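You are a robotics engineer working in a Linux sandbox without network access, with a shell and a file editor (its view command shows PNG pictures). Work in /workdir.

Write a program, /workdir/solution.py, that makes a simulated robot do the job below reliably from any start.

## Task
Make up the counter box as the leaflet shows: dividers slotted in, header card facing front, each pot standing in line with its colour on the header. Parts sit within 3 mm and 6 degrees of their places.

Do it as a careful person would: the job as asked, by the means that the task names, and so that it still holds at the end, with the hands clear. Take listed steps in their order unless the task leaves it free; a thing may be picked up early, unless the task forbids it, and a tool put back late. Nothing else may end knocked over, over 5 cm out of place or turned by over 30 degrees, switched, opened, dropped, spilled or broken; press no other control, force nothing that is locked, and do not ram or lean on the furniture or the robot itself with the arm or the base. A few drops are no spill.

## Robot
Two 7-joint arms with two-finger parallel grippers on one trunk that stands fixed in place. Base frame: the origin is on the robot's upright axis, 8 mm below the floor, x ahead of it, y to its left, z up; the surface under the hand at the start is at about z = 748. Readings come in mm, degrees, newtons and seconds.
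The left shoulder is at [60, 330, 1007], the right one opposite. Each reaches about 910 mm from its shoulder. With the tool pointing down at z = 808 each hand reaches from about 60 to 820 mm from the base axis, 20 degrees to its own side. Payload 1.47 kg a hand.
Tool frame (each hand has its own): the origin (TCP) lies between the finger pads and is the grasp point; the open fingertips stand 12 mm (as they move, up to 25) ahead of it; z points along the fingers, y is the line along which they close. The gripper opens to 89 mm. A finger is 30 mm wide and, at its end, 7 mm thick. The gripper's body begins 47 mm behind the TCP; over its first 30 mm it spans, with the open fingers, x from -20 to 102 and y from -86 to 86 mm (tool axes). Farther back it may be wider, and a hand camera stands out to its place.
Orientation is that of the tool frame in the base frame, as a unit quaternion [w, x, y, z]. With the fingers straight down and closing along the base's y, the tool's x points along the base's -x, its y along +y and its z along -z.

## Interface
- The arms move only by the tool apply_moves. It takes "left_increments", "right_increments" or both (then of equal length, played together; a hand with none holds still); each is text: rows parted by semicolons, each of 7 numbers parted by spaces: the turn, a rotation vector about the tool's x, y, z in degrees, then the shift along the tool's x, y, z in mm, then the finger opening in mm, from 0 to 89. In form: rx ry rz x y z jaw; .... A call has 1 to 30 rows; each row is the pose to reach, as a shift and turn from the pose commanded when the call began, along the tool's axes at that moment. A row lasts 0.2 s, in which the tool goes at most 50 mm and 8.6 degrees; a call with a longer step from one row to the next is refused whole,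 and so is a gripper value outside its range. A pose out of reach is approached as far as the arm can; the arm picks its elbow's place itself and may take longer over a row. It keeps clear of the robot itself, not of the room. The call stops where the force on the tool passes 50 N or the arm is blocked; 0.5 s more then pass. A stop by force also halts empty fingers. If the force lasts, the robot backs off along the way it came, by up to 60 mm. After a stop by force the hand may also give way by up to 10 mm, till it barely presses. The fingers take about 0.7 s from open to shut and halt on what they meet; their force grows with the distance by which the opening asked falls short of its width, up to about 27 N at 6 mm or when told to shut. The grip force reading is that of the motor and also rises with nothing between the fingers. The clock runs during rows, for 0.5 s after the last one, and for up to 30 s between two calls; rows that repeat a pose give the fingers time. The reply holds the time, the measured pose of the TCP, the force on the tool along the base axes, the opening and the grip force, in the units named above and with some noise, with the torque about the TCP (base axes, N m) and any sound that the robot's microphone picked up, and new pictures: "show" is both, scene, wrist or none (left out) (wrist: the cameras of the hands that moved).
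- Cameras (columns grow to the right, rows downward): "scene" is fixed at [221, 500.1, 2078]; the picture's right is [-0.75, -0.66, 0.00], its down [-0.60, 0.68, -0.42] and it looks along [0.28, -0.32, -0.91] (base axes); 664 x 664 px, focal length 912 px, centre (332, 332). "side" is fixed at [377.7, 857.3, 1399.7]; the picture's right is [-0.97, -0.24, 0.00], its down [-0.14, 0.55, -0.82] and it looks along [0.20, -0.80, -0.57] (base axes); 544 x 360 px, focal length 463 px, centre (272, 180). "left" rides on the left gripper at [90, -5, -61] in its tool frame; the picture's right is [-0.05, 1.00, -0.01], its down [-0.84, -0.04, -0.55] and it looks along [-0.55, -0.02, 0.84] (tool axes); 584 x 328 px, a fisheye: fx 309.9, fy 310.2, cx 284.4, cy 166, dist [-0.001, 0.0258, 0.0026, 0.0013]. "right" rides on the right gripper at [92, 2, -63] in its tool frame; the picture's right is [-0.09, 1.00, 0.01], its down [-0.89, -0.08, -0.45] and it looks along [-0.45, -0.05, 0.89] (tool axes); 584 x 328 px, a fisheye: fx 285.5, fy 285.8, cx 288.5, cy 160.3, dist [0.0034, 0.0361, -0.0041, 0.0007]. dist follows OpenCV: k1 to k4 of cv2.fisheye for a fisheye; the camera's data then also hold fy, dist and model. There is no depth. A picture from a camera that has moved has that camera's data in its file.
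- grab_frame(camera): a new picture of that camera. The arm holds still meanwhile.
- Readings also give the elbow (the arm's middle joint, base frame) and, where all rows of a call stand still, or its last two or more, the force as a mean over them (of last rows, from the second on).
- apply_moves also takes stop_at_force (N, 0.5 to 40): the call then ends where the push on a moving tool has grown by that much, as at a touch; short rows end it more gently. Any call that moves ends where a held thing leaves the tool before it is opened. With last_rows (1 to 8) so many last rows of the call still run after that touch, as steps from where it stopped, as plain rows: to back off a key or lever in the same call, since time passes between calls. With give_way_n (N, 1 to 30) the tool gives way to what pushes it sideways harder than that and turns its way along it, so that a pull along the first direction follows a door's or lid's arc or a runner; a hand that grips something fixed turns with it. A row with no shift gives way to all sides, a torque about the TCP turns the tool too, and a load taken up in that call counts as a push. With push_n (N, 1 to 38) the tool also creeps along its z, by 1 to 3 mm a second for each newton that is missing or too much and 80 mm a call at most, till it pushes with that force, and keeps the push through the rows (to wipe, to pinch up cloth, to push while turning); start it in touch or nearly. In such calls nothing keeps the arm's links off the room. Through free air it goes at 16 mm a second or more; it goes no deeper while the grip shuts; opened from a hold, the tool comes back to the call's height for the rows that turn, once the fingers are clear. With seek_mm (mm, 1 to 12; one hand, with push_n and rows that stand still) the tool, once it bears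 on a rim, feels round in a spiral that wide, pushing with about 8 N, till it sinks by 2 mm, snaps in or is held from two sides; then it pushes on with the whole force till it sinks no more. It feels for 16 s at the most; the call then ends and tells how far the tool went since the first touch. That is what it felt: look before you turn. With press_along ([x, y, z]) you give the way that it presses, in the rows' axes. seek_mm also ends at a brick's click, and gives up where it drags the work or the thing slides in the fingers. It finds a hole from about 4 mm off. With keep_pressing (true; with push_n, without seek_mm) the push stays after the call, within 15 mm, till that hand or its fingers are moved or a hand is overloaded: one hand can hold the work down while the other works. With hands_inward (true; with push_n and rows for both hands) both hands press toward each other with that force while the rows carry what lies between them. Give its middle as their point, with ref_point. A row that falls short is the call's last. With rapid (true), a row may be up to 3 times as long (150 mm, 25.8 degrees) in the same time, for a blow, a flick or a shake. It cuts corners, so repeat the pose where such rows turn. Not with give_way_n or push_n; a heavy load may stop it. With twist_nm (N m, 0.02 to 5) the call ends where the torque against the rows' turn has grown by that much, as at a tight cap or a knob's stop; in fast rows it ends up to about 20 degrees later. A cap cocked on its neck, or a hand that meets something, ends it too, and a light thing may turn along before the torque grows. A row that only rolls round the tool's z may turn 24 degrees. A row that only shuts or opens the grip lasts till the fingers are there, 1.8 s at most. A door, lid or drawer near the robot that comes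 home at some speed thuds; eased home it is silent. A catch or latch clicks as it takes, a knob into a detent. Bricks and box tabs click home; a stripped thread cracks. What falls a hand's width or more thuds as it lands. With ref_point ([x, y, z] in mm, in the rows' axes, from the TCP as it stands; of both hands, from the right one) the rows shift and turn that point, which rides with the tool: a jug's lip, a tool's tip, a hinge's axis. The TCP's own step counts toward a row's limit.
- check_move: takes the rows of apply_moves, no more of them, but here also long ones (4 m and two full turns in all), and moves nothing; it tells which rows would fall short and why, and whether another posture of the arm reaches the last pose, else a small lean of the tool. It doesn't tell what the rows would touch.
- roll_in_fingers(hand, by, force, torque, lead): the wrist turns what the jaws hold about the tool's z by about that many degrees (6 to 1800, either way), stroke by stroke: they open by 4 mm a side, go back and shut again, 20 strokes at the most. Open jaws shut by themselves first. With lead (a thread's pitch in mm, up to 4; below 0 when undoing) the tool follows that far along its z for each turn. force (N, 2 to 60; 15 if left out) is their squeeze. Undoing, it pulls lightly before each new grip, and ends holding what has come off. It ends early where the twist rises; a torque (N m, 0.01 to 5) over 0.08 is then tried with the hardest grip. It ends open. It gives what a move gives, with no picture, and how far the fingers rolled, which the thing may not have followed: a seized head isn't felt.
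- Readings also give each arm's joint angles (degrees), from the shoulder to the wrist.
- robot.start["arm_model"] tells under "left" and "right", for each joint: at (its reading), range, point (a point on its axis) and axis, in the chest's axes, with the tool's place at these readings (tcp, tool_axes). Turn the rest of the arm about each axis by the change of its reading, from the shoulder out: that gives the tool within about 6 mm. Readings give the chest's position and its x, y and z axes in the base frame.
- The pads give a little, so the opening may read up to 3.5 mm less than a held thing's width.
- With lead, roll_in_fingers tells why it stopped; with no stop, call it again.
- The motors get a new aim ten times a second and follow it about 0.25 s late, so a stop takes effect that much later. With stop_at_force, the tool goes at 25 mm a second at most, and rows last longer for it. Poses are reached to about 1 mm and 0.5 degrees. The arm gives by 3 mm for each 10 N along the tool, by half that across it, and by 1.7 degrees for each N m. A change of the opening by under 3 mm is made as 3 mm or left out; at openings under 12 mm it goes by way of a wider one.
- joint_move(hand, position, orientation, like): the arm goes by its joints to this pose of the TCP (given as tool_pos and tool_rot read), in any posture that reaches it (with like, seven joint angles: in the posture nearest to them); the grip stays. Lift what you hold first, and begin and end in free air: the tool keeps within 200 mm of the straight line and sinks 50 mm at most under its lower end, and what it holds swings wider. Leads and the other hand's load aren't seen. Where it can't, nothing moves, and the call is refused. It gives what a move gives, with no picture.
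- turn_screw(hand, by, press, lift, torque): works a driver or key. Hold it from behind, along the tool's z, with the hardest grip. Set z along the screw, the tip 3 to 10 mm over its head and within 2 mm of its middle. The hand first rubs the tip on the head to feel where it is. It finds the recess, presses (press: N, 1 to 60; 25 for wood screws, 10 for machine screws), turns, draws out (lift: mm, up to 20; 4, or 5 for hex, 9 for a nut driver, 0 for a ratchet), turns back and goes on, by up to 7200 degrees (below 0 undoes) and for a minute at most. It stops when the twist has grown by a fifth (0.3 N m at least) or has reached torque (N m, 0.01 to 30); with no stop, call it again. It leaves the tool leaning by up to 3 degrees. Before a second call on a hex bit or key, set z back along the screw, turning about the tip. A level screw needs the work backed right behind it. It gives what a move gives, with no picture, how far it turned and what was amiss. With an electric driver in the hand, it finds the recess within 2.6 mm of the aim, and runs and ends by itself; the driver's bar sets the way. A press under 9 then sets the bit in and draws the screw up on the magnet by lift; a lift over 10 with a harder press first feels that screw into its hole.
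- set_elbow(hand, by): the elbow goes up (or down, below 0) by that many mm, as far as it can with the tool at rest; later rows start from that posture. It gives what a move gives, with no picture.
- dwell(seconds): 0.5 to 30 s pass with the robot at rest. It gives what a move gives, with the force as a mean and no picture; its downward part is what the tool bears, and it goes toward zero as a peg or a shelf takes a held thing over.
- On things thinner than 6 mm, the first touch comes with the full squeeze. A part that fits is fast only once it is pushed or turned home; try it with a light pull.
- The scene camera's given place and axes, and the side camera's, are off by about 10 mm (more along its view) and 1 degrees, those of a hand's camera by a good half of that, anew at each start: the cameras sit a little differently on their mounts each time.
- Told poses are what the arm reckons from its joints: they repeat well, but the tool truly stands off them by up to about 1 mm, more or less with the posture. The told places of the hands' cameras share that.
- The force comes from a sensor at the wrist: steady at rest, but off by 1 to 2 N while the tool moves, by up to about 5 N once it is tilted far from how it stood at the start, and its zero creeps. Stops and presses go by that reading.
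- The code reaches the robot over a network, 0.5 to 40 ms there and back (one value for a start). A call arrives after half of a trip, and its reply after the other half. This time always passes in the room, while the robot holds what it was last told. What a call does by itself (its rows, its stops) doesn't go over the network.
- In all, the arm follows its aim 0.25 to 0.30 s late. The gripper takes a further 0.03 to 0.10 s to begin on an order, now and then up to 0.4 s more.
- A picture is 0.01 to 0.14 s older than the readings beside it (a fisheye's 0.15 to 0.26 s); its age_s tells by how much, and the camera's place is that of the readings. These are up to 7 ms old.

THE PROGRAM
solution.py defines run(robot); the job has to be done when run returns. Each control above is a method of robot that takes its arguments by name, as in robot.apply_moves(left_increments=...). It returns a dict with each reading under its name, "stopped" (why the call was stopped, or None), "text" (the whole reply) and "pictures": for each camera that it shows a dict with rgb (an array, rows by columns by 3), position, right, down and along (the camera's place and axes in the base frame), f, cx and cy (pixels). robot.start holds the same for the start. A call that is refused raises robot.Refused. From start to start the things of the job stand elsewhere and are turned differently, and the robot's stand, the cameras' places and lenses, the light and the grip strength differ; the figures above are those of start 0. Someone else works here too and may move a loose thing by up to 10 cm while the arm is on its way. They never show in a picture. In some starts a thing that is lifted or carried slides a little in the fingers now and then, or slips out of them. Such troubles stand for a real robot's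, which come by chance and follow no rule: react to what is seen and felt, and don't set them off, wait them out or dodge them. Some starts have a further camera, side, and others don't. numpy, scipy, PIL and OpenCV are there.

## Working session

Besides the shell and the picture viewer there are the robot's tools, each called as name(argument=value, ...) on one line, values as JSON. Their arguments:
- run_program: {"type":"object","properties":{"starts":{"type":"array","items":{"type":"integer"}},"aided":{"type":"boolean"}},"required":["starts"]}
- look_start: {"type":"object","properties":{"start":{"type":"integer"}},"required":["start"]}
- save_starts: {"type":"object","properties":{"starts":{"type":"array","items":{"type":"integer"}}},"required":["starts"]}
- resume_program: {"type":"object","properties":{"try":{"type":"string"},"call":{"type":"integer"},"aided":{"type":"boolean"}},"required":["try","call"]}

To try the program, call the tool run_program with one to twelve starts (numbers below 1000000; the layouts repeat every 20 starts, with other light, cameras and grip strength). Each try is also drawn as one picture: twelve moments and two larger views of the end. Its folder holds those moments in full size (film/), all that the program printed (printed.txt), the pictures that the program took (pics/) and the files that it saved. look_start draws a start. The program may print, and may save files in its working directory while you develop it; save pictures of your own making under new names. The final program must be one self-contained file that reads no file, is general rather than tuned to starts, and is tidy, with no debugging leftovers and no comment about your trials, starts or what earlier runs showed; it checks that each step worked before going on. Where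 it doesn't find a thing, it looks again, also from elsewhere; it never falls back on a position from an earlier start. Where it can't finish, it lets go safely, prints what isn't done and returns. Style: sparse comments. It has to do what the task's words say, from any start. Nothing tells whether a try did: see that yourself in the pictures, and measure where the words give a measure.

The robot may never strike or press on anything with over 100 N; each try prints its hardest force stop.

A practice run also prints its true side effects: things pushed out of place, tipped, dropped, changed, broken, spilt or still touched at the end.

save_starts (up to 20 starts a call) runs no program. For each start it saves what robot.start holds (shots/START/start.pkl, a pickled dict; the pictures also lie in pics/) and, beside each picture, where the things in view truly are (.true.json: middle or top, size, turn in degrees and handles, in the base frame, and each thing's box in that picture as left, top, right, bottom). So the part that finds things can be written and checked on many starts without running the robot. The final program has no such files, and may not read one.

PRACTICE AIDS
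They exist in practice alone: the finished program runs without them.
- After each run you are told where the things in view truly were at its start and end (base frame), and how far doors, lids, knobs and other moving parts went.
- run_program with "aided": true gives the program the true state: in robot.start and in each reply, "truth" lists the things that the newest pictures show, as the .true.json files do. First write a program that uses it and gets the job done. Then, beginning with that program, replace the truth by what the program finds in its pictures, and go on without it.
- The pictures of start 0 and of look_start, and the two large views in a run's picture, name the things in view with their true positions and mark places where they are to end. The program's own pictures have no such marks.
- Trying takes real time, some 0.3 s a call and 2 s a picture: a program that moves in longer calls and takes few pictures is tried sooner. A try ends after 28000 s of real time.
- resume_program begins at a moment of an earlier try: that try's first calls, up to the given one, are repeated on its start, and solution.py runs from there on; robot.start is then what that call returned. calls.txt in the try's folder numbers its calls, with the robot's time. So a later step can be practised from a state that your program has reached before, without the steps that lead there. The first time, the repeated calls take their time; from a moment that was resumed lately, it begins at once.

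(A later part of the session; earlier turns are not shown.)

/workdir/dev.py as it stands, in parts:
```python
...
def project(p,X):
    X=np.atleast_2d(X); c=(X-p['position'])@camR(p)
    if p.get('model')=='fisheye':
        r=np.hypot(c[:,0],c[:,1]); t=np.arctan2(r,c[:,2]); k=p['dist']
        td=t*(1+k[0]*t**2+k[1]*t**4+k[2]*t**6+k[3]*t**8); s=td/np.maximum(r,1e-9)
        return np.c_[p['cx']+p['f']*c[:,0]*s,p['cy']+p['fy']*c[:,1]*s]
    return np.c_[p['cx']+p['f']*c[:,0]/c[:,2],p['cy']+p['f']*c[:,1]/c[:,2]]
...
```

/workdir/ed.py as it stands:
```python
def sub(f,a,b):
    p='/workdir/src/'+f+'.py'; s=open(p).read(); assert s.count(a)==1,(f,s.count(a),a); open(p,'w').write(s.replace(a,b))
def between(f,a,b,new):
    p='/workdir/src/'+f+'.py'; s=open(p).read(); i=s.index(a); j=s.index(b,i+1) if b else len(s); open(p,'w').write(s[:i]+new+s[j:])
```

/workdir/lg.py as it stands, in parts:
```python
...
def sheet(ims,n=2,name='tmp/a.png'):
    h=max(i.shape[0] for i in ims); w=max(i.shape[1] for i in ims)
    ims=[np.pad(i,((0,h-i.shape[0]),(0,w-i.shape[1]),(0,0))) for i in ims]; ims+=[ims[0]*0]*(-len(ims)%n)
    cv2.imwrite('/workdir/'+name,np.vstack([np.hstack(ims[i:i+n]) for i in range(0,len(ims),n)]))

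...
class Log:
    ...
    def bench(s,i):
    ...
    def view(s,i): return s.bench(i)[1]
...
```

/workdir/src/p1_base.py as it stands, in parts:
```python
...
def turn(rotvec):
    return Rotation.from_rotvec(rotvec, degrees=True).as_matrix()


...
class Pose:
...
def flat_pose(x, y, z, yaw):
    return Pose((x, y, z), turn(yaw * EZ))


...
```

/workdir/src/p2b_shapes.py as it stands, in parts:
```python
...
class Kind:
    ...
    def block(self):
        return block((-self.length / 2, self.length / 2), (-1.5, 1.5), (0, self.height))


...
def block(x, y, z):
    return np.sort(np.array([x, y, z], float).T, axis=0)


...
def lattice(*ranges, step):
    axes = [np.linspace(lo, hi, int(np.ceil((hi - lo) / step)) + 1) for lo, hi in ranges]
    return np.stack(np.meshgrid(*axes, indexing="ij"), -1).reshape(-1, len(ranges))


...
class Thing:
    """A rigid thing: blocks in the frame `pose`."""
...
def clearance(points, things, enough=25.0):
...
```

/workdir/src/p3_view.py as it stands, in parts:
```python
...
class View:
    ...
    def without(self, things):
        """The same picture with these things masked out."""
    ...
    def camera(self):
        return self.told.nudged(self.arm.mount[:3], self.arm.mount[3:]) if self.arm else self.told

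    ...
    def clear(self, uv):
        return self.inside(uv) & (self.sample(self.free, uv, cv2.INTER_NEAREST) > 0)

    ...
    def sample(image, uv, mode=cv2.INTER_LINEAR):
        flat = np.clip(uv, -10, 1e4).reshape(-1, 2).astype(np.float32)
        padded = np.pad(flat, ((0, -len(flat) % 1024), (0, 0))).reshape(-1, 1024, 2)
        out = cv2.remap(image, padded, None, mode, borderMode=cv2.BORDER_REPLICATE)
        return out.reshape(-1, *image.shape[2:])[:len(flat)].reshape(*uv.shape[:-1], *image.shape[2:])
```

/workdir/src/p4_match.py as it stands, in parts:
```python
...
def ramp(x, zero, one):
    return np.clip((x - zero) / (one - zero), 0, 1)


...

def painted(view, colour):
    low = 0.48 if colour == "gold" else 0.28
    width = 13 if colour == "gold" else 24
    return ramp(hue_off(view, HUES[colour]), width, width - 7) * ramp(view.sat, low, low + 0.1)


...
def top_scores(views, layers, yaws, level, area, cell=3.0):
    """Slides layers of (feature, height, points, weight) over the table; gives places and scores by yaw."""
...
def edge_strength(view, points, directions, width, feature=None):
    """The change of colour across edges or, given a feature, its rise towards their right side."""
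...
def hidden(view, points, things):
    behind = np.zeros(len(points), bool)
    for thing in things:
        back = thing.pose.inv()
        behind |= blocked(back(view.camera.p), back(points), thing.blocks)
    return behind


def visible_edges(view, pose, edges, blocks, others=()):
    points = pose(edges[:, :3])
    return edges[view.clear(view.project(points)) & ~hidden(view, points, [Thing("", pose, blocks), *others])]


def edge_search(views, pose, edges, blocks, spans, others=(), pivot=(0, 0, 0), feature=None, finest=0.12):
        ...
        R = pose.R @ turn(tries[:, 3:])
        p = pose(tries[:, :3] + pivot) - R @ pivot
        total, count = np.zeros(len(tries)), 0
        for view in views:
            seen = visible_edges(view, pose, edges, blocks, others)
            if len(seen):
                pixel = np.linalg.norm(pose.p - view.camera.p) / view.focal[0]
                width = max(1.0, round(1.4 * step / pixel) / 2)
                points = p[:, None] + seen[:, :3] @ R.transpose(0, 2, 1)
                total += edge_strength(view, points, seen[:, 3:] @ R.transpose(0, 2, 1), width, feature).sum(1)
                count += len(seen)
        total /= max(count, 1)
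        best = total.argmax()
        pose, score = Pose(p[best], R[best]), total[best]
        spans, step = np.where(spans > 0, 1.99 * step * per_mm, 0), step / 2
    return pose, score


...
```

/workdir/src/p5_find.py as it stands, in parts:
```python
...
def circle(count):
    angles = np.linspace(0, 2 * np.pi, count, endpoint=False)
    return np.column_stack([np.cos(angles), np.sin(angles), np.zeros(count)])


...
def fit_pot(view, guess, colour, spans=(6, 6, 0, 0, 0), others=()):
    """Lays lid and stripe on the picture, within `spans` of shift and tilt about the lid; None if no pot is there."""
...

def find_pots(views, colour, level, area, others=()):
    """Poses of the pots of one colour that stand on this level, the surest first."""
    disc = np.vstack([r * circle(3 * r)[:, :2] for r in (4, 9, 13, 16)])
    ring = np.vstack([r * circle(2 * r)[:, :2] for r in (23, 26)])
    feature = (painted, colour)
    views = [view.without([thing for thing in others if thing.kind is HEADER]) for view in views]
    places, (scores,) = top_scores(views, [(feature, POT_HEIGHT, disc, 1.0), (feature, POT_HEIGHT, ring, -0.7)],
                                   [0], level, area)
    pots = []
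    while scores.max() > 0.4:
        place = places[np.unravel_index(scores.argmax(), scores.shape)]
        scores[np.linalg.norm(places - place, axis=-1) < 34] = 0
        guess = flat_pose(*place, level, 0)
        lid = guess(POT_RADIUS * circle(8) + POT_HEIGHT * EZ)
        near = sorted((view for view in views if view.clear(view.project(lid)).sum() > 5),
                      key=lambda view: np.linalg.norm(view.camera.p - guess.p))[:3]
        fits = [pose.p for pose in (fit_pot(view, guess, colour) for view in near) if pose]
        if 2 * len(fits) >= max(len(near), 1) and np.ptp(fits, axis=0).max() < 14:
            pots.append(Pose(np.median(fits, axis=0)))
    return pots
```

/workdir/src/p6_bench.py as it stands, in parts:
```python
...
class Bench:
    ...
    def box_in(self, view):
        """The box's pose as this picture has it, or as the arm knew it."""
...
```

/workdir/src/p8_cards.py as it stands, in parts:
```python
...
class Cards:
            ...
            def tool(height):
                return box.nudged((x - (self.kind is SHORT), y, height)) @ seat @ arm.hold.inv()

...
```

run_program(starts=[5,6,7,8,10,11,13,14], aided=true)

```text
start 5: the program ran to its end; ended at 473 s after 355 calls; force stops 0; side effects: none; picture: runs/014_start5/film.png
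truly, at the start (base frame, mm): long divider middle [717.0, 37.0, 772.0], turned 109.0 degrees; short divider middle [753.0, -156.0, 772.0], turned 175.0 degrees; short divider middle [750.0, -192.0, 772.0], turned 175.0 degrees; short divider middle [747.0, -228.0, 772.0], turned 175.0 degrees; short divider middle [744.0, -263.0, 772.0], turned 175.0 degrees; header card middle [742.0, 229.0, 815.0], turned -77.0 degrees; red bolt pot middle [594.0, 327.0, 776.0], turned -99.0 degrees; red bolt pot middle [618.0, -179.0, 776.0], turned 117.0 degrees; gold bolt pot middle [419.0, -79.0, 776.0], turned -3.0 degrees; gold bolt pot middle [413.0, 260.0, 776.0], turned 2.0 degrees; green bolt pot middle [451.0, 98.0, 776.0], turned 84.0 degrees; green bolt pot middle [662.0, 303.0, 776.0], turned 121.0 degrees; blue bolt pot middle [635.0, -242.0, 776.0], turned 130.0 degrees; blue bolt pot middle [558.0, 265.0, 776.0], turned -170.0 degrees; purple bolt pot middle [667.0, 247.0, 776.0], turned -163.0 degrees; purple bolt pot middle [520.0, -200.0, 776.0], turned -126.0 degrees
truly, at the end (base frame, mm): long divider middle [585.0, 24.0, 773.0], turned 94.0 degrees; short divider middle [580.0, 103.0, 773.0], turned -176.0 degrees; short divider middle [583.0, 50.0, 773.0], turned -176.0 degrees; short divider middle [587.0, -3.0, 773.0], turned -176.0 degrees; short divider middle [591.0, -56.0, 773.0], turned -176.0 degrees; header card middle [645.0, 27.0, 816.0], turned -86.0 degrees; red bolt pot middle [594.0, 327.0, 776.0], turned -99.0 degrees; red bolt pot middle [603.0, 131.0, 783.0], turned 177.0 degrees; gold bolt pot middle [608.0, 79.0, 783.0], turned 57.0 degrees; gold bolt pot middle [486.0, 252.0, 765.0], turned -35.0 degrees; green bolt pot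 middle [612.0, 25.0, 783.0], turned 84.0 degrees; green bolt pot middle [662.0, 303.0, 776.0], turned 121.0 degrees; blue bolt pot middle [614.0, -28.0, 783.0], turned -170.0 degrees; blue bolt pot middle [554.0, 26.0, 802.0], turned 159.0 degrees; purple bolt pot middle [667.0, 247.0, 776.0], turned -163.0 degrees; purple bolt pot middle [618.0, -81.0, 783.0], turned -158.0 degrees
END ok BAD long 0.6 short 0.4 head 0.8 pot 331.0/89deg pots 10

start 6: the program ran to its end; ended at 466 s after 362 calls; force stops 0; side effects: none; picture: runs/014_start6/film.png
truly, at the start (base frame, mm): long divider middle [725.0, -172.0, 769.0], turned 77.0 degrees; short divider middle [708.0, -392.0, 769.0], turned 172.0 degrees; short divider middle [703.0, -427.0, 769.0], turned 172.0 degrees; short divider middle [699.0, -463.0, 769.0], turned 172.0 degrees; short divider middle [694.0, -499.0, 769.0], turned 172.0 degrees; header card middle [842.0, 19.0, 812.0], turned -66.0 degrees; red bolt pot middle [662.0, 142.0, 773.0], turned -98.0 degrees; red bolt pot middle [600.0, -381.0, 773.0], turned -43.0 degrees; gold bolt pot middle [514.0, -368.0, 773.0], turned -6.0 degrees; gold bolt pot middle [438.0, 72.0, 773.0], turned 39.0 degrees; green bolt pot middle [516.0, 49.0, 773.0], turned 83.0 degrees; green bolt pot middle [726.0, 136.0, 773.0], turned 72.0 degrees; blue bolt pot middle [587.0, -444.0, 773.0], turned 120.0 degrees; blue bolt pot middle [568.0, 67.0, 773.0], turned -168.0 degrees; purple bolt pot middle [622.0, 56.0, 773.0], turned 72.0 degrees; purple bolt pot middle [509.0, -444.0, 773.0], turned -127.0 degrees
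truly, at the end (base frame, mm): long divider middle [593.0, -160.0, 770.0], turned 85.0 degrees; short divider middle [599.0, -82.0, 770.0], turned 175.0 degrees; short divider middle [594.0, -134.0, 770.0], turned 175.0 degrees; short divider middle [590.0, -187.0, 770.0], turned 175.0 degrees; short divider middle [586.0, -239.0, 770.0], turned 175.0 degrees; header card middle [653.0, -165.0, 813.0], turned -95.0 degrees; red bolt pot middle [662.0, 142.0, 773.0], turned -98.0 degrees; red bolt pot middle [628.0, -58.0, 780.0], turned 17.0 degrees; gold bolt pot middle [623.0, -111.0, 780.0], turned -10.0 degrees; gold bolt pot middle [571.0, -105.0, 780.0], turned 39.0 degrees; green bolt pot middle [451.0, 36.0, 762.0], turned 176.0 degrees; green bolt pot middle [726.0, 136.0, 773.0], turned 72.0 degrees; blue bolt pot middle [561.0, -211.0, 780.0], turned 76.0 degrees; blue bolt pot middle [614.0, -215.0, 780.0], turned -168.0 degrees; purple bolt pot middle [605.0, -272.0, 799.0], turned 59.0 degrees; purple bolt pot middle [509.0, -444.0, 773.0], turned -127.0 degrees
END ok BAD long 0.9 short 0.8 head 1.1 pot 317.4/89deg pots 10

start 7: the program ran to its end; ended at 500 s after 371 calls; force stops 0; side effects: none; picture: runs/014_start7/film.png
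truly, at the start (base frame, mm): long divider middle [749.0, -18.0, 767.0], turned 76.0 degrees; short divider middle [777.0, -198.0, 767.0], turned 163.0 degrees; short divider middle [767.0, -233.0, 767.0], turned 163.0 degrees; short divider middle [756.0, -267.0, 767.0], turned 163.0 degrees; short divider middle [746.0, -302.0, 767.0], turned 163.0 degrees; header card middle [827.0, 233.0, 810.0], turned -94.0 degrees; red bolt pot middle [620.0, 273.0, 771.0], turned -79.0 degrees; red bolt pot middle [648.0, -188.0, 771.0], turned -47.0 degrees; gold bolt pot middle [540.0, -183.0, 771.0], turned -60.0 degrees; gold bolt pot middle [421.0, 226.0, 771.0], turned 49.0 degrees; green bolt pot middle [476.0, 105.0, 771.0], turned -174.0 degrees; green bolt pot middle [606.0, 349.0, 771.0], turned 103.0 degrees; blue bolt pot middle [657.0, -281.0, 771.0], turned 142.0 degrees; blue bolt pot middle [615.0, 208.0, 771.0], turned 160.0 degrees; purple bolt pot middle [702.0, 232.0, 771.0], turned -139.0 degrees; purple bolt pot middle [600.0, -311.0, 771.0], turned -133.0 degrees
truly, at the end (base frame, mm): long divider middle [607.0, 2.0, 768.0], turned 95.0 degrees; short divider middle [600.0, 81.0, 768.0], turned -175.0 degrees; short divider middle [605.0, 29.0, 768.0], turned -175.0 degrees; short divider middle [609.0, -24.0, 768.0], turned -175.0 degrees; short divider middle [614.0, -77.0, 768.0], turned -175.0 degrees; header card middle [668.0, 7.0, 811.0], turned -85.0 degrees; red bolt pot middle [620.0, 273.0, 771.0], turned -79.0 degrees; red bolt pot middle [625.0, 110.0, 778.0], turned 13.0 degrees; gold bolt pot middle [629.0, 58.0, 778.0], turned -59.0 degrees; gold bolt pot middle [576.0, 53.0, 778.0], turned 49.0 degrees; green bolt pot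 middle [634.0, 5.0, 778.0], turned -115.0 degrees; green bolt pot middle [606.0, 349.0, 771.0], turned 103.0 degrees; blue bolt pot middle [639.0, -48.0, 778.0], turned 141.0 degrees; blue bolt pot middle [574.0, 1.0, 778.0], turned 160.0 degrees; purple bolt pot middle [702.0, 232.0, 771.0], turned -139.0 degrees; purple bolt pot middle [669.0, -247.0, 760.0], turned -63.0 degrees
END ok BAD long 0.2 short 0.5 head 1.4 pot 345.6/89deg pots 10

start 8: the program ran to its end; ended at 464 s after 348 calls; force stops 0; side effects: none; picture: runs/014_start8/film.png
truly, at the start (base frame, mm): long divider middle [762.0, -84.0, 771.0], turned 84.0 degrees; short divider middle [742.0, -258.0, 771.0], turned 171.0 degrees; short divider middle [736.0, -294.0, 771.0], turned -8.0 degrees; short divider middle [731.0, -329.0, 771.0], turned 171.0 degrees; short divider middle [726.0, -365.0, 771.0], turned 171.0 degrees; header card middle [823.0, 199.0, 815.0], turned -99.0 degrees; red bolt pot middle [671.0, 258.0, 775.0], turned -95.0 degrees; red bolt pot middle [635.0, -235.0, 775.0], turned -55.0 degrees; gold bolt pot middle [484.0, -118.0, 775.0], turned -38.0 degrees; gold bolt pot middle [470.0, 182.0, 775.0], turned -12.0 degrees; green bolt pot middle [565.0, 200.0, 775.0], turned 83.0 degrees; green bolt pot middle [742.0, 240.0, 775.0], turned 96.0 degrees; blue bolt pot middle [606.0, -322.0, 775.0], turned 143.0 degrees; blue bolt pot middle [670.0, 177.0, 775.0], turned 169.0 degrees; purple bolt pot middle [747.0, 118.0, 775.0], turned -158.0 degrees; purple bolt pot middle [482.0, -295.0, 775.0], turned -95.0 degrees
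truly, at the end (base frame, mm): long divider middle [616.0, -29.0, 772.0], turned 84.0 degrees; short divider middle [624.0, 50.0, 772.0], turned 175.0 degrees; short divider middle [619.0, -2.0, 772.0], turned -6.0 degrees; short divider middle [613.0, -56.0, 772.0], turned 175.0 degrees; short divider middle [608.0, -108.0, 772.0], turned 175.0 degrees; header card middle [677.0, -34.0, 816.0], turned -95.0 degrees; red bolt pot middle [671.0, 258.0, 775.0], turned -95.0 degrees; red bolt pot middle [652.0, 75.0, 782.0], turned 5.0 degrees; gold bolt pot middle [647.0, 21.0, 782.0], turned -38.0 degrees; gold bolt pot middle [595.0, 33.0, 782.0], turned -12.0 degrees; green bolt pot middle [641.0, -30.0, 782.0], turned 113.0 degrees; green bolt pot middle [742.0, 240.0, 775.0], turned 96.0 degrees; blue bolt pot middle [637.0, -84.0, 782.0], turned 143.0 degrees; blue bolt pot middle [596.0, -21.0, 798.0], turned 169.0 degrees; purple bolt pot middle [747.0, 118.0, 775.0], turned -158.0 degrees; purple bolt pot middle [571.0, -292.0, 765.0], turned -125.0 degrees
END ok BAD long 0.0 short 0.7/1deg head 1.8 pot 289.5/89deg pots 10

start 10: the program ran to its end; ended at 275 s after 200 calls; force stops 0; side effects: none; picture: runs/014_start10/film.png
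truly, at the start (base frame, mm): long divider middle [739.0, -147.0, 773.0], turned 78.0 degrees; short divider middle [703.0, -343.0, 773.0], turned -178.0 degrees; short divider middle [704.0, -379.0, 773.0], turned -178.0 degrees; short divider middle [705.0, -415.0, 773.0], turned -178.0 degrees; short divider middle [706.0, -451.0, 773.0], turned -178.0 degrees; header card middle [838.0, 69.0, 816.0], turned -90.0 degrees; red bolt pot middle [684.0, 167.0, 777.0], turned -99.0 degrees; red bolt pot middle [612.0, -341.0, 777.0], turned -80.0 degrees; gold bolt pot middle [460.0, -322.0, 777.0], turned -74.0 degrees; gold bolt pot middle [527.0, 116.0, 777.0], turned -9.0 degrees; green bolt pot middle [510.0, 36.0, 777.0], turned -77.0 degrees; green bolt pot middle [752.0, 127.0, 777.0], turned 96.0 degrees; blue bolt pot middle [609.0, -411.0, 777.0], turned 110.0 degrees; blue bolt pot middle [623.0, 90.0, 777.0], turned 136.0 degrees; purple bolt pot middle [760.0, 58.0, 777.0], turned 175.0 degrees; purple bolt pot middle [535.0, -394.0, 777.0], turned -145.0 degrees
truly, at the end (base frame, mm): long divider middle [613.0, -137.0, 774.0], turned 81.0 degrees; short divider middle [626.0, -59.0, 774.0], turned 171.0 degrees; short divider middle [702.0, -378.0, 773.0], turned -178.0 degrees; short divider middle [705.0, -414.0, 773.0], turned -178.0 degrees; short divider middle [707.0, -450.0, 773.0], turned -178.0 degrees; header card middle [675.0, -147.0, 817.0], turned -99.0 degrees; red bolt pot middle [684.0, 167.0, 777.0], turned -99.0 degrees; red bolt pot middle [612.0, -341.0, 777.0], turned -80.0 degrees; gold bolt pot middle [460.0, -322.0, 777.0], turned -74.0 degrees; gold bolt pot middle [527.0, 116.0, 777.0], turned -9.0 degrees; green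 bolt pot middle [510.0, 36.0, 777.0], turned -77.0 degrees; green bolt pot middle [752.0, 127.0, 777.0], turned 96.0 degrees; blue bolt pot middle [609.0, -411.0, 777.0], turned 110.0 degrees; blue bolt pot middle [623.0, 90.0, 777.0], turned 136.0 degrees; purple bolt pot middle [760.0, 58.0, 777.0], turned 175.0 degrees; purple bolt pot middle [535.0, -394.0, 777.0], turned -145.0 degrees
END ok BAD long 201.6 short 193.2 head 180.0/1deg pot 482.7 pots 10

start 11: the program ran to its end; ended at 467 s after 349 calls; force stops 0; side effects: none; picture: runs/014_start11/film.png
truly, at the start (base frame, mm): long divider middle [772.0, 7.0, 762.0], turned 70.0 degrees; short divider middle [727.0, -222.0, 762.0], turned -169.0 degrees; short divider middle [734.0, -257.0, 762.0], turned -169.0 degrees; short divider middle [741.0, -293.0, 762.0], turned -169.0 degrees; short divider middle [748.0, -328.0, 762.0], turned -169.0 degrees; header card middle [880.0, 147.0, 805.0], turned -84.0 degrees; red bolt pot middle [686.0, 257.0, 766.0], turned -90.0 degrees; red bolt pot middle [638.0, -212.0, 766.0], turned -63.0 degrees; gold bolt pot middle [448.0, -195.0, 766.0], turned -43.0 degrees; gold bolt pot middle [484.0, 203.0, 766.0], turned 17.0 degrees; green bolt pot middle [605.0, 211.0, 766.0], turned 111.0 degrees; green bolt pot middle [740.0, 266.0, 766.0], turned 94.0 degrees; blue bolt pot middle [620.0, -310.0, 766.0], turned 141.0 degrees; blue bolt pot middle [656.0, 200.0, 766.0], turned 169.0 degrees; purple bolt pot middle [746.0, 209.0, 766.0], turned -163.0 degrees; purple bolt pot middle [546.0, -315.0, 766.0], turned -107.0 degrees
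truly, at the end (base frame, mm): long divider middle [632.0, -19.0, 763.0], turned 85.0 degrees; short divider middle [638.0, 60.0, 763.0], turned 175.0 degrees; short divider middle [634.0, 8.0, 763.0], turned 175.0 degrees; short divider middle [629.0, -45.0, 763.0], turned 175.0 degrees; short divider middle [625.0, -98.0, 763.0], turned 175.0 degrees; header card middle [692.0, -24.0, 806.0], turned -95.0 degrees; red bolt pot middle [686.0, 257.0, 766.0], turned -90.0 degrees; red bolt pot middle [672.0, 85.0, 773.0], turned -5.0 degrees; gold bolt pot middle [663.0, 29.0, 773.0], turned -44.0 degrees; gold bolt pot middle [606.0, 34.0, 773.0], turned 18.0 degrees; green bolt pot middle [653.0, 24.0, 831.0], turned 115.0 degrees; green bolt pot middle [740.0, 266.0, 766.0], turned 94.0 degrees; blue bolt pot middle [653.0, -73.0, 773.0], turned 141.0 degrees; blue bolt pot middle [619.0, 86.0, 791.0], turned -24.0 degrees; purple bolt pot middle [746.0, 209.0, 766.0], turned -163.0 degrees; purple bolt pot middle [649.0, -127.0, 773.0], turned -46.0 degrees
END ok BAD long 0.6/1deg short 0.5 head 0.9 pot 349.4/118deg pots 10

start 13: the program ran to its end; ended at 426 s after 326 calls; force stops 0; side effects: none; picture: runs/014_start13/film.png
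truly, at the start (base frame, mm): long divider middle [754.0, -152.0, 765.0], turned 93.0 degrees; short divider middle [727.0, -391.0, 765.0], turned 173.0 degrees; short divider middle [723.0, -426.0, 765.0], turned 173.0 degrees; short divider middle [718.0, -462.0, 765.0], turned 173.0 degrees; short divider middle [714.0, -498.0, 765.0], turned 173.0 degrees; header card middle [887.0, 28.0, 809.0], turned -100.0 degrees; red bolt pot middle [678.0, 170.0, 769.0], turned -176.0 degrees; red bolt pot middle [618.0, -349.0, 769.0], turned -61.0 degrees; gold bolt pot middle [472.0, -301.0, 769.0], turned -37.0 degrees; gold bolt pot middle [497.0, 42.0, 769.0], turned 50.0 degrees; green bolt pot middle [592.0, 107.0, 769.0], turned 77.0 degrees; green bolt pot middle [810.0, 129.0, 769.0], turned 127.0 degrees; blue bolt pot middle [611.0, -436.0, 769.0], turned 168.0 degrees; blue bolt pot middle [662.0, 108.0, 769.0], turned -174.0 degrees; purple bolt pot middle [745.0, 64.0, 769.0], turned -176.0 degrees; purple bolt pot middle [547.0, -414.0, 769.0], turned -152.0 degrees
truly, at the end (base frame, mm): long divider middle [623.0, -129.0, 766.0], turned 82.0 degrees; short divider middle [633.0, -50.0, 766.0], turned 172.0 degrees; short divider middle [626.0, -104.0, 766.0], turned 172.0 degrees; short divider middle [619.0, -155.0, 766.0], turned 172.0 degrees; short divider middle [612.0, -208.0, 766.0], turned 172.0 degrees; header card middle [683.0, -138.0, 810.0], turned -98.0 degrees; red bolt pot middle [678.0, 170.0, 769.0], turned -176.0 degrees; red bolt pot middle [618.0, -349.0, 769.0], turned -61.0 degrees; gold bolt pot middle [605.0, -73.0, 776.0], turned -52.0 degrees; gold bolt pot middle [657.0, -79.0, 776.0], turned 36.0 degrees; green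 bolt pot middle [664.0, 75.0, 759.0], turned -100.0 degrees; green bolt pot middle [810.0, 129.0, 769.0], turned 127.0 degrees; blue bolt pot middle [643.0, -186.0, 776.0], turned 152.0 degrees; blue bolt pot middle [663.0, 112.0, 769.0], turned -174.0 degrees; purple bolt pot middle [745.0, 64.0, 769.0], turned -176.0 degrees; purple bolt pot middle [547.0, -414.0, 769.0], turned -152.0 degrees
END ok BAD long 0.6 short 1.0 head 1.4 pot 324.5/89deg pots 10

start 14: the program ran to its end; ended at 448 s after 343 calls; force stops 0; side effects: none; picture: runs/014_start14/film.png
truly, at the start (base frame, mm): long divider middle [776.0, -254.0, 770.0], turned 91.0 degrees; short divider middle [729.0, -451.0, 770.0], turned 158.0 degrees; short divider middle [715.0, -484.0, 770.0], turned 158.0 degrees; short divider middle [702.0, -518.0, 770.0], turned 158.0 degrees; short divider middle [688.0, -551.0, 770.0], turned 158.0 degrees; header card middle [871.0, -54.0, 814.0], turned -100.0 degrees; red bolt pot middle [711.0, 99.0, 774.0], turned -71.0 degrees; red bolt pot middle [609.0, -401.0, 774.0], turned -60.0 degrees; gold bolt pot middle [477.0, -348.0, 774.0], turned -36.0 degrees; gold bolt pot middle [646.0, 61.0, 774.0], turned 15.0 degrees; green bolt pot middle [557.0, -17.0, 774.0], turned -26.0 degrees; green bolt pot middle [781.0, 42.0, 774.0], turned 118.0 degrees; blue bolt pot middle [611.0, -492.0, 774.0], turned 117.0 degrees; blue bolt pot middle [682.0, 18.0, 774.0], turned 52.0 degrees; purple bolt pot middle [751.0, -23.0, 774.0], turned 130.0 degrees; purple bolt pot middle [470.0, -484.0, 774.0], turned -174.0 degrees
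truly, at the end (base frame, mm): long divider middle [626.0, -205.0, 771.0], turned 78.0 degrees; short divider middle [642.0, -127.0, 771.0], turned 168.0 degrees; short divider middle [632.0, -180.0, 771.0], turned 168.0 degrees; short divider middle [620.0, -231.0, 771.0], turned 168.0 degrees; short divider middle [609.0, -283.0, 771.0], turned 168.0 degrees; header card middle [686.0, -218.0, 815.0], turned -102.0 degrees; red bolt pot middle [711.0, 99.0, 774.0], turned -71.0 degrees; red bolt pot middle [531.0, -440.0, 774.0], turned -61.0 degrees; gold bolt pot middle [663.0, -158.0, 781.0], turned -36.0 degrees; gold bolt pot middle [611.0, -147.0, 781.0], turned 15.0 degrees; green bolt pot middle [651.0, -211.0, 781.0], turned 19.0 degrees; green bolt pot middle [781.0, 42.0, 774.0], turned 118.0 degrees; blue bolt pot middle [642.0, -263.0, 781.0], turned 118.0 degrees; blue bolt pot middle [590.0, -252.0, 781.0], turned 37.0 degrees; purple bolt pot middle [751.0, -23.0, 774.0], turned 130.0 degrees; purple bolt pot middle [470.0, -484.0, 774.0], turned -174.0 degrees
END ok BAD long 0.4 short 1.0 head 1.7 pot 355.9 pots 10
```

```bash
cd /workdir; cat > rep.sh <<'E'
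#!/bin/bash
for d in runs/$1_start*; do echo "== $d  inserts: $(grep inserted $d/out.txt | awk '{printf "%s ",$3}')"; grep "TRUE\|##\|tight\|refus\|TROUBLE\|TEST\|Error\|rescue\|press" $d/out.txt | uniq | cut -c1-${2:-120} | sed 's/^ *//;s/; the commanded.*//;s/stopped in //;s/ bolt pot//;s/apply_moves //'; done
E
chmod +x rep.sh; ./rep.sh 014; grep -B6 TROUBLE runs/014_start10/out.txt | cut -c1-150
```

```text
== runs/014_start10  inserts: 39.5 0.7 0.2 0.7 
## call 127 176.3 row 5 (right hand): the held thing left the tool
TROUBLE the short divider slipped out of the fingers [ 703.38 -377.51  778.64]
== runs/014_start11  inserts: 1.0 0.3 0.1 0.9 0.2 1.5 
TEST drop blue pot
TRUE new blue [618.  84. 792.] yaw 6.0 tilt 113 [761.0, 822.0] in box [-22. 101.   7.]
TEST drop green pot
TRUE new green [653.  24. 831.] yaw 115.0 tilt 0 [802.0, 860.0] in box [18. 44. 46.]
TRUE new blue [619.  86. 791.] yaw -24.0 tilt 118 [758.0, 824.0] in box [-21. 103.   6.]
== runs/014_start13  inserts: 0.6 -0.4 4.6 0.5 -0.1 1.3 5.0 2.4 
TRUE hold short divider [ 0.4 -0.  -2.6] tilt 2
TRUE hold short divider [-0.6 -0.1 -2.6] tilt 2
## call 240 312.6 row 5 (right hand): the held thing left the tool
TROUBLE the green pot slipped out of the fingers [616.07   5.96 813.08]
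TRUE new green [664.  75. 759.] yaw -100.0 tilt 89 [731.0, 786.0] in box [ 12. 209. -30.]
TRUE new blue [663. 112. 769.] yaw -174.0 tilt 0 [740.0, 798.0] in box [  6. 245. -20.]
TRUE hold header card [-1.5  0.2 -7.7] tilt 4
TRUE new header card [ 683. -131.  917.] yaw -98.0 tilt 8 [836.0, 999.0] in box [ 59.   7. 128.]
== runs/014_start14  inserts: -0.5 0.2 0.8 0.4 1.7 0.3 
TRUE hold long divider [-1.4  1.  -5.5] tilt 0
TRUE new red [ 531. -440.  774.] yaw -61.0 tilt 0 [745.0, 803.0] in box [ -48. -250.  -21.]
TRUE hold short divider [ 0.3  1.6 -2.3] tilt 0
TRUE hold gold [-0.8 -1.6 -2.3] tilt 0
TRUE hold gold [-1.2 -1.3 -2.4] tilt 0
TRUE hold green [-2.7 -0.2 -3. ] tilt 0
TROUBLE the red pot is not where it was 
== runs/014_start5  inserts: 0.9 0.8 0.4 -0.8 0.1 0.6 
TRUE hold purple [-1.6 -0.  -2.9] tilt 0
TEST drop gold pot
TRUE new gold [486. 252. 765.] yaw -35.0 tilt 89 [742.0, 789.0] in box [-83. 234. -31.]
TEST drop blue pot
TRUE new blue [554.  26. 802.] yaw 159.0 tilt 49 [765.0, 838.0] in box [-31.   4.   6.]
== runs/014_start6  inserts: 0.9 0.4 0.7 -0.3 1.2 41.4 -0.0 
TRUE hold short divider [-1.4 -1.1 -2.6] tilt 0
TEST drop green pot
TRUE new green [451.  36. 762.] yaw 176.0 tilt 89 [735.0, 790.0] in box [-158.  185.  -30.]
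TEST drop purple pot
TRUE new purple [ 605. -272.  799.] yaw 59.0 tilt 51 [762.0, 835.0] in box [  22. -108.    7.]
== runs/014_start7  inserts: 0.9 0.9 -0.8 0.4 0.9 42.6 42.2 0.7 
TRUE hold gold [ 0.  -0.2 -2.9] tilt 0
## call 271 362.6  {'heard': 'thud'}
TEST drop purple pot
TRUE new purple [ 669. -247.  760.] yaw -63.0 tilt 89 [733.0, 788.0] in box [  39. -254.  -31.]
TEST drop blue pot
== runs/014_start8  inserts: 0.2 0.9 0.0 -0.1 0.4 1.2 
TEST drop purple pot
TRUE new purple [ 571. -292.  765.] yaw -125.0 tilt 89 [738.0, 793.0] in box [ -20. -266.  -31.]
TEST drop blue pot
TRUE new blue [596. -21. 798.] yaw 169.0 tilt 51 [763.0, 834.0] in box [-21.   6.   2.]
      measure 0.54 [-0.01  0.   -1.37] [0.  1.5 0. ]
   plan short divider right 1.4 off -23.0 lean 15.0 tip 0 0 [165, 169, 169, 167]
   plan short divider right 1.4 off -23.0 lean 15.0 tip 0 0 [165, 169, 169, 167]
   pic 28 take r call 123 t 170.9 [0, 26, -5, 106, 7, 32, -12]
      hover 0.47 [-0.87  0.25  0.  ] 0.1
   ## call 127 apply_moves 176.3 stopped in row 5 (right hand): the held thing left the tool; the commanded pose is now the measured one {}
TROUBLE the short divider slipped out of the fingers [ 703.38 -377.51  778.64]
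```

```bash
cd /workdir; cat > t13.py <<'E'
from lg import *
ims=[]
for run,X in(('014_start11',(625,60,800)),('014_start5',(486,252,765)),('014_start13',(664,75,759)),('014_start6',(605,-272,799))):
    L=Log(run); ids=[i for i in range(20,len(L)) if L.L[i]['tag'] in('overview','pictures')]
    V=[L.view(i) for i in ids]; V=[v for v in V if v.clear(v.project(np.array([X])))[0]]
    V.sort(key=lambda v:np.linalg.norm(v.camera.p-X))
    for v in V[:6]:
        u=v.project(np.array(X,float)); ims.append(cv2.resize(cv2.getRectSubPix(v.rgb[...,::-1].astype(np.uint8),(110,110),tuple(map(float,u))),None,fx=2,fy=2,interpolation=cv2.INTER_CUBIC))
sheet(ims,6)
E
python t13.py
```

```text
(no output)
```

View /workdir/tmp/a.png

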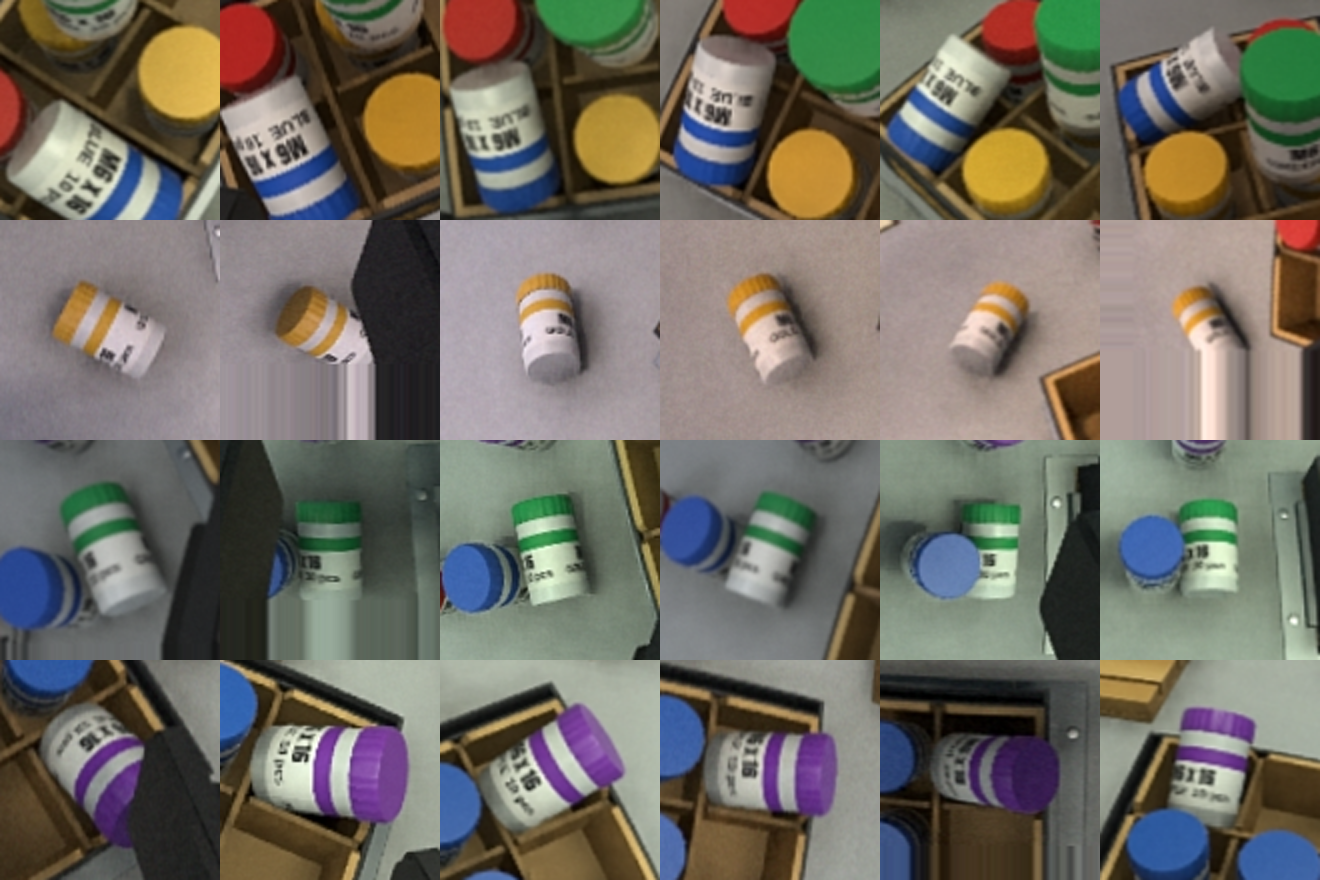

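```bash
cd /workdir; python - <<'E'
from ed import *
sub('p4_match','''def painted(view''','''def pale(view):
    return ramp(view.sat, 0.3, 0.18)


def painted(view''')
sub('p4_match','''def visible_edges(''','''def depth_map(view, things):
    """How far each pixel sees before it meets one of the things; zero where the picture is masked."""
    depth = 1e4 * np.pad(view.free[1:-1, 1:-1], 1)
    rays = view.rays(np.indices(depth.shape)[::-1].transpose(1, 2, 0)).astype(np.float32)
    for thing in things:
        eye = thing.pose.inv()(view.camera.p)
        for b in thing.blocks:
            uv = view.project(thing.pose(lattice(*b.T, step=40)))
            (u0, v0), (u1, v1) = np.clip([uv.min(0) - 2, uv.max(0) + 3], 0, view.size).astype(int)
            t0, t1 = (b - eye)[:, None, None] / (rays[v0:v1, u0:u1] @ thing.pose.R + 1e-9)
            enters, leaves = np.minimum(t0, t1).max(-1), np.maximum(t0, t1).min(-1)
            part = depth[v0:v1, u0:u1]
            np.copyto(part, enters, where=(0 < enters) & (enters < np.minimum(leaves, part)))
    return depth


def climb(score, seeds, spans, pivot, rounds=12):
    """Lets many poses climb `score` in ever finer steps and weeds them out; gives the best and its score."""
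    chance = np.random.default_rng(0)
    p, R = np.array([seed.p for seed in seeds]), np.array([seed.R for seed in seeds])
    for k in range(rounds):
        count = max(16, 160 // len(p))
        steps = chance.normal(size=(len(p), count, 6)) * spans * 0.06 ** (k / rounds)
        steps[:, 0] = 0
        tried_R = R[:, None] @ turn(steps[..., 3:].reshape(-1, 3)).reshape(-1, count, 3, 3)
        tried_p = p[:, None] + (steps[..., :3] + pivot) @ R.transpose(0, 2, 1) - tried_R @ pivot
        scores = score(tried_p.reshape(-1, 3), tried_R.reshape(-1, 3, 3)).reshape(-1, count)
        kept = np.argsort(-scores.max(1))[:max(1, round(0.62 * len(p)))]
        best = kept, scores.argmax(1)[kept]
        p, R = tried_p[best], tried_R[best]
    return Pose(p[0], R[0]), scores.max()


def carried(p, R, points):
    return p[:, None] + points @ R.transpose(0, 2, 1)


def visible_edges(''')
sub('p4_match','''                points = p[:, None] + seen[:, :3] @ R.transpose(0, 2, 1)
                total += edge_strength(view, points, seen[:, 3:] @ R.transpose(0, 2, 1), width, feature).sum(1)
''','''                points, directions = carried(p, R, seen[:, :3]), carried(0 * p, R, seen[:, 3:])
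                total += edge_strength(view, points, directions, width, feature).sum(1)
''')
between('p5_find','def find_pots(',None,'''def pot_skin():
    """Rows of point, outward normal times area, and whether the pot is painted there."""
    rows = []
    for z, count, height, paint in ((55, 14, 5.5, 1), (49, 13, 5.5, 1), (41.5, 12, 9, 0), (33.6, 17, 6, 1),
                                    (22, 8, 7, 0), (6, 9, 7, 0)):
        rows += [(*(18.2 * out + z * EZ), *(out * height * 114 / count), paint) for out in circle(count)]
    for z, radius, count, area in ((57.5, 5, 4, 45), (57.5, 11, 9, 40), (57.5, 16, 14, 36), (0, 12, 8, -70)):
        rows += [(*(radius * out + z * EZ), *(area * EZ), z > 0) for out in circle(count)]
    return np.array(rows)


POT_SKIN = pot_skin()
ALL_WAYS = [turn(137.5 * k * EZ) @ turn(np.degrees(np.arccos(c)) * EY) for k, c in enumerate(np.linspace(1, -1, 90))]


def lid_places(views, colour, table, area):
    """Where the views agree on a blob of this colour, the likeliest first."""
    disc = np.vstack([r * circle(3 * r)[:, :2] for r in (4, 9, 13, 16)])
    ring = np.vstack([r * circle(2 * r)[:, :2] for r in (23, 26)])
    feature = (painted, colour)
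    for heights, least in (((POT_HEIGHT + 3,), 0.4), ((25, 45, 75, 95, 120), 0.12)):
        peaks = []
        for z in heights:
            places, (scores,) = top_scores(views, [(feature, z, disc, 1.0), (feature, z, ring, -0.7)], [0], table, area)
            while scores.max() > least:
                place = places[np.unravel_index(scores.argmax(), scores.shape)]
                peaks.append((scores.max(), *place, table + z))
                scores[np.linalg.norm(places - place, axis=-1) < 34] = 0
        yield from (np.array(peak[1:]) for peak in sorted(peaks, reverse=True)[:14])


def match_pot(views, colour, standing, seeds, others):
    """The pose in which a pot explains the pictures best, or None; `standing` is liked if it does about as well."""
    stacks = []
    for view in views:
        paint = view.feature(painted, colour)
        stacks.append(np.dstack([2 * paint - 1, view.feature(pale) - 1, depth_map(view, others)]))
    is_painted = POT_SKIN[:, 6] > 0

    def sums(p, R):
        points, normals = carried(p, R, POT_SKIN[:, :3]), carried(0 * p, R, POT_SKIN[:, 3:6])
        agreed, shown = np.zeros((2, len(p)))
        for view, stack in zip(views, stacks):
            seen, sight = view.sample(stack, view.project(points)), view.camera.p - points
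            far = np.linalg.norm(sight, axis=-1)
            area = np.maximum(np.sum(normals * sight, -1), 0) / far * (far < seen[..., 2] + 3)
            agreed += np.sum(area * np.where(is_painted, seen[..., 0], seen[..., 1]), 1)
            shown += area @ is_painted
        return agreed, shown

    fits = []
    for starts, spans, liking in (([standing] if standing else [], (4, 4, 0, 0, 0, 0), 1.2), (seeds, (6, 6, 6, 12, 12, 0), 1)):
        if starts:
            pose, score = climb(lambda p, R: sums(p, R)[0], starts, spans, 48 * EZ)
            fits.append((score * liking, score / (sums(pose.p[None], pose.R[None])[1][0] + 150), pose))
            if fits[-1][1] > 0.75:
                break
    _, likeness, pose = max(fits, key=lambda fit: fit[0])
    print('      match',colour,len(views),[(round(f[0]),round(float(f[1]),2)) for f in fits],pose(29*EZ).round(),round(np.degrees(np.arccos(pose.R[2,2])))) if len(fits)>1 or likeness<.75 else None  #DEV
    return pose if likeness > 0.5 else None


def best_views(views, point, others, count=4):
    seeing = [view for view in views
              if view.clear(view.project(point + 12 * circle(4))).all() and not hidden(view, point[None], others)[0]]
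    return sorted(seeing, key=lambda view: np.linalg.norm(view.camera.p - point))[:count]


def ground(box, point):
    """The point on the table, or on the floor of the box, below `point`."""
    inside = np.all(np.abs(box.inv()(point)[:2]) < LINER_IN)
    return np.r_[point[:2], box.p[2] - (DEPTH if inside else RIM)]


def find_pots(views, colour, box, area, others):
    """Poses of the pots of one colour, standing or not, the surest first."""
    tried = []
    masked = [view.without([thing for thing in others if thing.kind is HEADER]) for view in views]
    for lid in lid_places(masked, colour, box.p[2] - RIM, area):
        near = best_views(views, lid, others)
        if near and clearance(lid[None], [*others, *tried]) > 3:
            seeds = [Pose(lid - R @ (48 * EZ), R) for R in ALL_WAYS] if len(near) > 1 else []
            pose = match_pot(near, colour, Pose(ground(box, lid)), seeds, [*others, *(t for t in tried if t.kind)])
            if pose and clearance(pose([15 * EZ, 43 * EZ]), [*others, *(t for t in tried if t.kind)]) > 6:
                tried.append(Thing("pot", pose, POT, colour))
                yield pose
            else:
                tried.append(Thing("no pot", Pose(lid), [block(*[(-20, 20)] * 3)]))
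''')
E
cat > t14.py <<'E'
from lg import *
def test(run,first):
    L=Log(run)
    ids=[i for i in range(len(L)) if L.L[i]['tag'] in('overview','pictures','calibrate') and (i<20)==first][:20 if first else 12]
    if not ids: return
    V=[L.view(i) for i in ids]; b,_=L.bench(ids[-1]+1 if first else ids[0]); T={}
    for v in V: T.update({(t['name'],tuple(t['centre'])):t for t in v.truth})
    others=[b.box]+[t for t in b.things if t.blocks is not POT]; t0=time.time(); o=[]
    for c in HUES:
        P=list(itertools.islice(find_pots(V,c,b.box.pose,b.area,others),2))
        if len(P)<2: o.append(f'MISSING {c}')
        for p in P:
            t=min([t for t in T.values() if c in t['name']],key=lambda t:np.linalg.norm(p(29*EZ)-t['centre'])); e=np.linalg.norm(p(29*EZ)-t['centre']); tilt=np.degrees(np.arccos(p.R[2,2]))
            o.append(f'{e:.1f}'+(f"[{c} {tilt:.0f}/{t['tilt']}]" if tilt or t['tilt'] else ''))
    print(run,first,' '.join(o),round(time.time()-t0))
for r in sys.argv[2:]: test(r,sys.argv[1]=='1')
E
python t14.py 0 014_start5 014_start6 014_start7 014_start8 > tmp/o1 2>&1 & python t14.py 0 014_start10 014_start11 014_start13 014_start14 >tmp/o2 2>&1; wait; cat tmp/o1 tmp/o2
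```

```text
      match gold 4 [(-2207, -0.41), (-328, -0.38)] [872. -77. 842.] 140
      match gold 4 [(-1445, -0.26), (-380, -0.72)] [ 903. -217.  847.] 122
      match gold 4 [(-2727, -0.56), (1825, 0.73)] [486. 251. 767.] 93
      match blue 2 [(1062, 0.4), (1653, 0.69)] [966. 446. 794.] 58
014_start5 False 1.1 0.6 0.4 2.2[gold 93/89] 0.4 0.9 1.3 587.9[blue 58/49] 1.5 0.7 5
      match green 4 [(-2587, -0.47), (1660, 0.78)] [451.  36. 762.] 88
      match purple 4 [(2081, 0.37), (3510, 0.94)] [ 606. -274.  794.] 49
014_start6 False 1.3 0.9 3.1 0.8 0.5 0.6[green 88/89] 2.0 1.1 0.7 4.9[purple 49/51] 4
      match purple 4 [(-1700, -0.3), (2438, 0.91)] [ 670. -247.  760.] 87
014_start7 False 0.5 1.0 3.3 3.7 0.4 1.1 0.3 0.9 1.0 0.6[purple 87/89] 3
      match blue 4 [(3220, 0.59), (4082, 0.94)] [597. -20. 797.] 47
      match purple 4 [(-2219, -0.4), (2348, 0.88)] [ 571. -291.  766.] 86
014_start8 False 1.7 2.4 2.0 1.5 1.4 1.9 1.5 1.7[blue 47/51] 2.2 1.2[purple 86/89] 4
014_start10 False 1.1 1.8 1.4 1.5 1.4 1.0 2.0 0.7 1.8 1.1 3
      match gold 4 [(-2765, -0.5), (-322, -0.68)] [ 870. -206.  858.] 128
      match gold 4 [(-2766, -0.5), (-273, -0.58)] [ 896. -218.  826.] 131
      match gold 3 [(-2228, -0.53), (-548, -0.92)] [ 866. -348.  851.] 138
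      match gold 4 [(-2265, -0.4), (-268, -0.76)] [816.  48. 804.] 141
      match gold 3 [(-2228, -0.53), (-497, -0.77)] [ 827. -355.  763.] 148
      match gold 4 [(-2029, -0.37), (-371, -0.71)] [ 729. -152.  774.] 147
      match gold 4 [(-3121, -0.56), (-772, -0.84)] [ 785. -244.  774.] 158
      match gold 4 [(-2010, -0.36), (-220, -0.6)] [ 660. -180.  763.] 159
      match gold 4 [(-3779, -0.71), (-720, -0.81)] [ 796. -311.  778.] 153
      match green 4 [(1779, 0.32), (4040, 0.88)] [654.  23. 830.] 5
      match blue 4 [(53, 0.01), (2072, 0.92)] [619.  87. 786.] 111
014_start11 False 0.5 1.1 MISSING gold 1.5 0.3 1.4[green 5/0] 1.8 4.7[blue 111/118] 1.5 0.2 8
      match red 4 [(3995, 0.73), (3772, 0.83)] [678. 170. 770.] 0
      match green 4 [(-1528, -0.27), (2274, 0.9)] [663.  75. 759.] 88
014_start13 False 1.1 1.0 2.4 3.1 1.2 0.9[green 88/89] 1.0 1.2 1.0 1.4 3
014_start14 False 2.0 2.7 2.1 2.5 1.8 2.1 1.7 1.7 3.4 1.9 3
```

```bash
cd /workdir; cat > t15.py <<'E'
from lg import *
import io,contextlib
E={}
for run in sys.argv[1:]:
    L=Log(run)
    end=[p for p in L.L[:-1] if p['truth'] and sum('divider' in t['name'] for t in p['truth'])==5][-1]['truth']
    S=np.array(sorted([t['centre'] for t in end if 'short' in t['name']],key=lambda c:-c[1])); b,_=L.bench(len(L)-1)
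    o=np.mean([t['centre'] for t in end if 'divider' in t['name']],0); true=flat_pose(*o[:2],S[0,2]-19+DEPTH,b.arms[1].box.yaw)
    for i in range(20,len(L)):
        p=L.L[i]
        if p['tag']=='pictures' or p['tag']=='put' and not p['hold']:
            b,v=L.bench(i)
            with contextlib.redirect_stdout(io.StringIO()): box=b.box_in(v)
            if box is v.arm.box: E.setdefault('nolock '+p['tag'],[]).append([0,0]); continue
            pots=[t for t in v.truth if 'pot' in t['name'] and t['tilt']==0 and np.all(np.abs(true.inv()(t['centre']))<(50,130,20))]
            if p['tag']=='put': pots=sorted(pots,key=lambda t:np.linalg.norm(v.tool(20*EZ)-t['centre']))[:1]
            for t in pots:
                c=true.inv()(t['centre']); cell=np.array([ROW*np.sign(c[0]),PITCH*round(c[1]/PITCH),-DEPTH])
                if p['tag']=='put': E.setdefault('true placement',[]).append((c-cell)[:2])
                s=fit_pot(v,box@Pose(cell),t['name'].split()[0],(7,7,0,0,0))
                k=p['tag']+('' if p['tag']=='put' else ' steep' if v.camera.R[2,2]<-.96 else ' slant')+(' gold' if 'gold' in t['name'] else '')
                if s: E.setdefault(k,[]).append((box.inv()(s.p)-c)[:2])
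                else: E.setdefault('fail '+k,[]).append([0,0])
for k,e in sorted(E.items()): e=np.array(e); print(k,len(e),'mean',e.mean(0),'sd',e.std(0),'max',np.linalg.norm(e,axis=1).max().round(1))
E
python t15.py 014_start{5,6,7,8,11,13,14}
```

```text
fail pictures slant 1 mean [0. 0.] sd [0. 0.] max 0.0
fail pictures slant gold 8 mean [0. 0.] sd [0. 0.] max 0.0
fail pictures steep gold 6 mean [0. 0.] sd [0. 0.] max 0.0
nolock put 2 mean [0. 0.] sd [0. 0.] max 0.0
pictures slant 83 mean [-0.37  0.11] sd [0.54 0.66] max 2.3
pictures slant gold 44 mean [-0.45 -0.09] sd [0.83 0.97] max 3.0
pictures steep 42 mean [ 0.04 -0.15] sd [0.65 0.64] max 1.9
pictures steep gold 20 mean [-0.41  0.68] sd [1.34 0.95] max 2.8
put 18 mean [0.13 0.29] sd [0.51 0.52] max 1.3
put gold 13 mean [0.03 0.4 ] sd [0.42 0.89] max 1.9
true placement 31 mean [ 0.17 -0.02] sd [0.74 0.69] max 2.2
```

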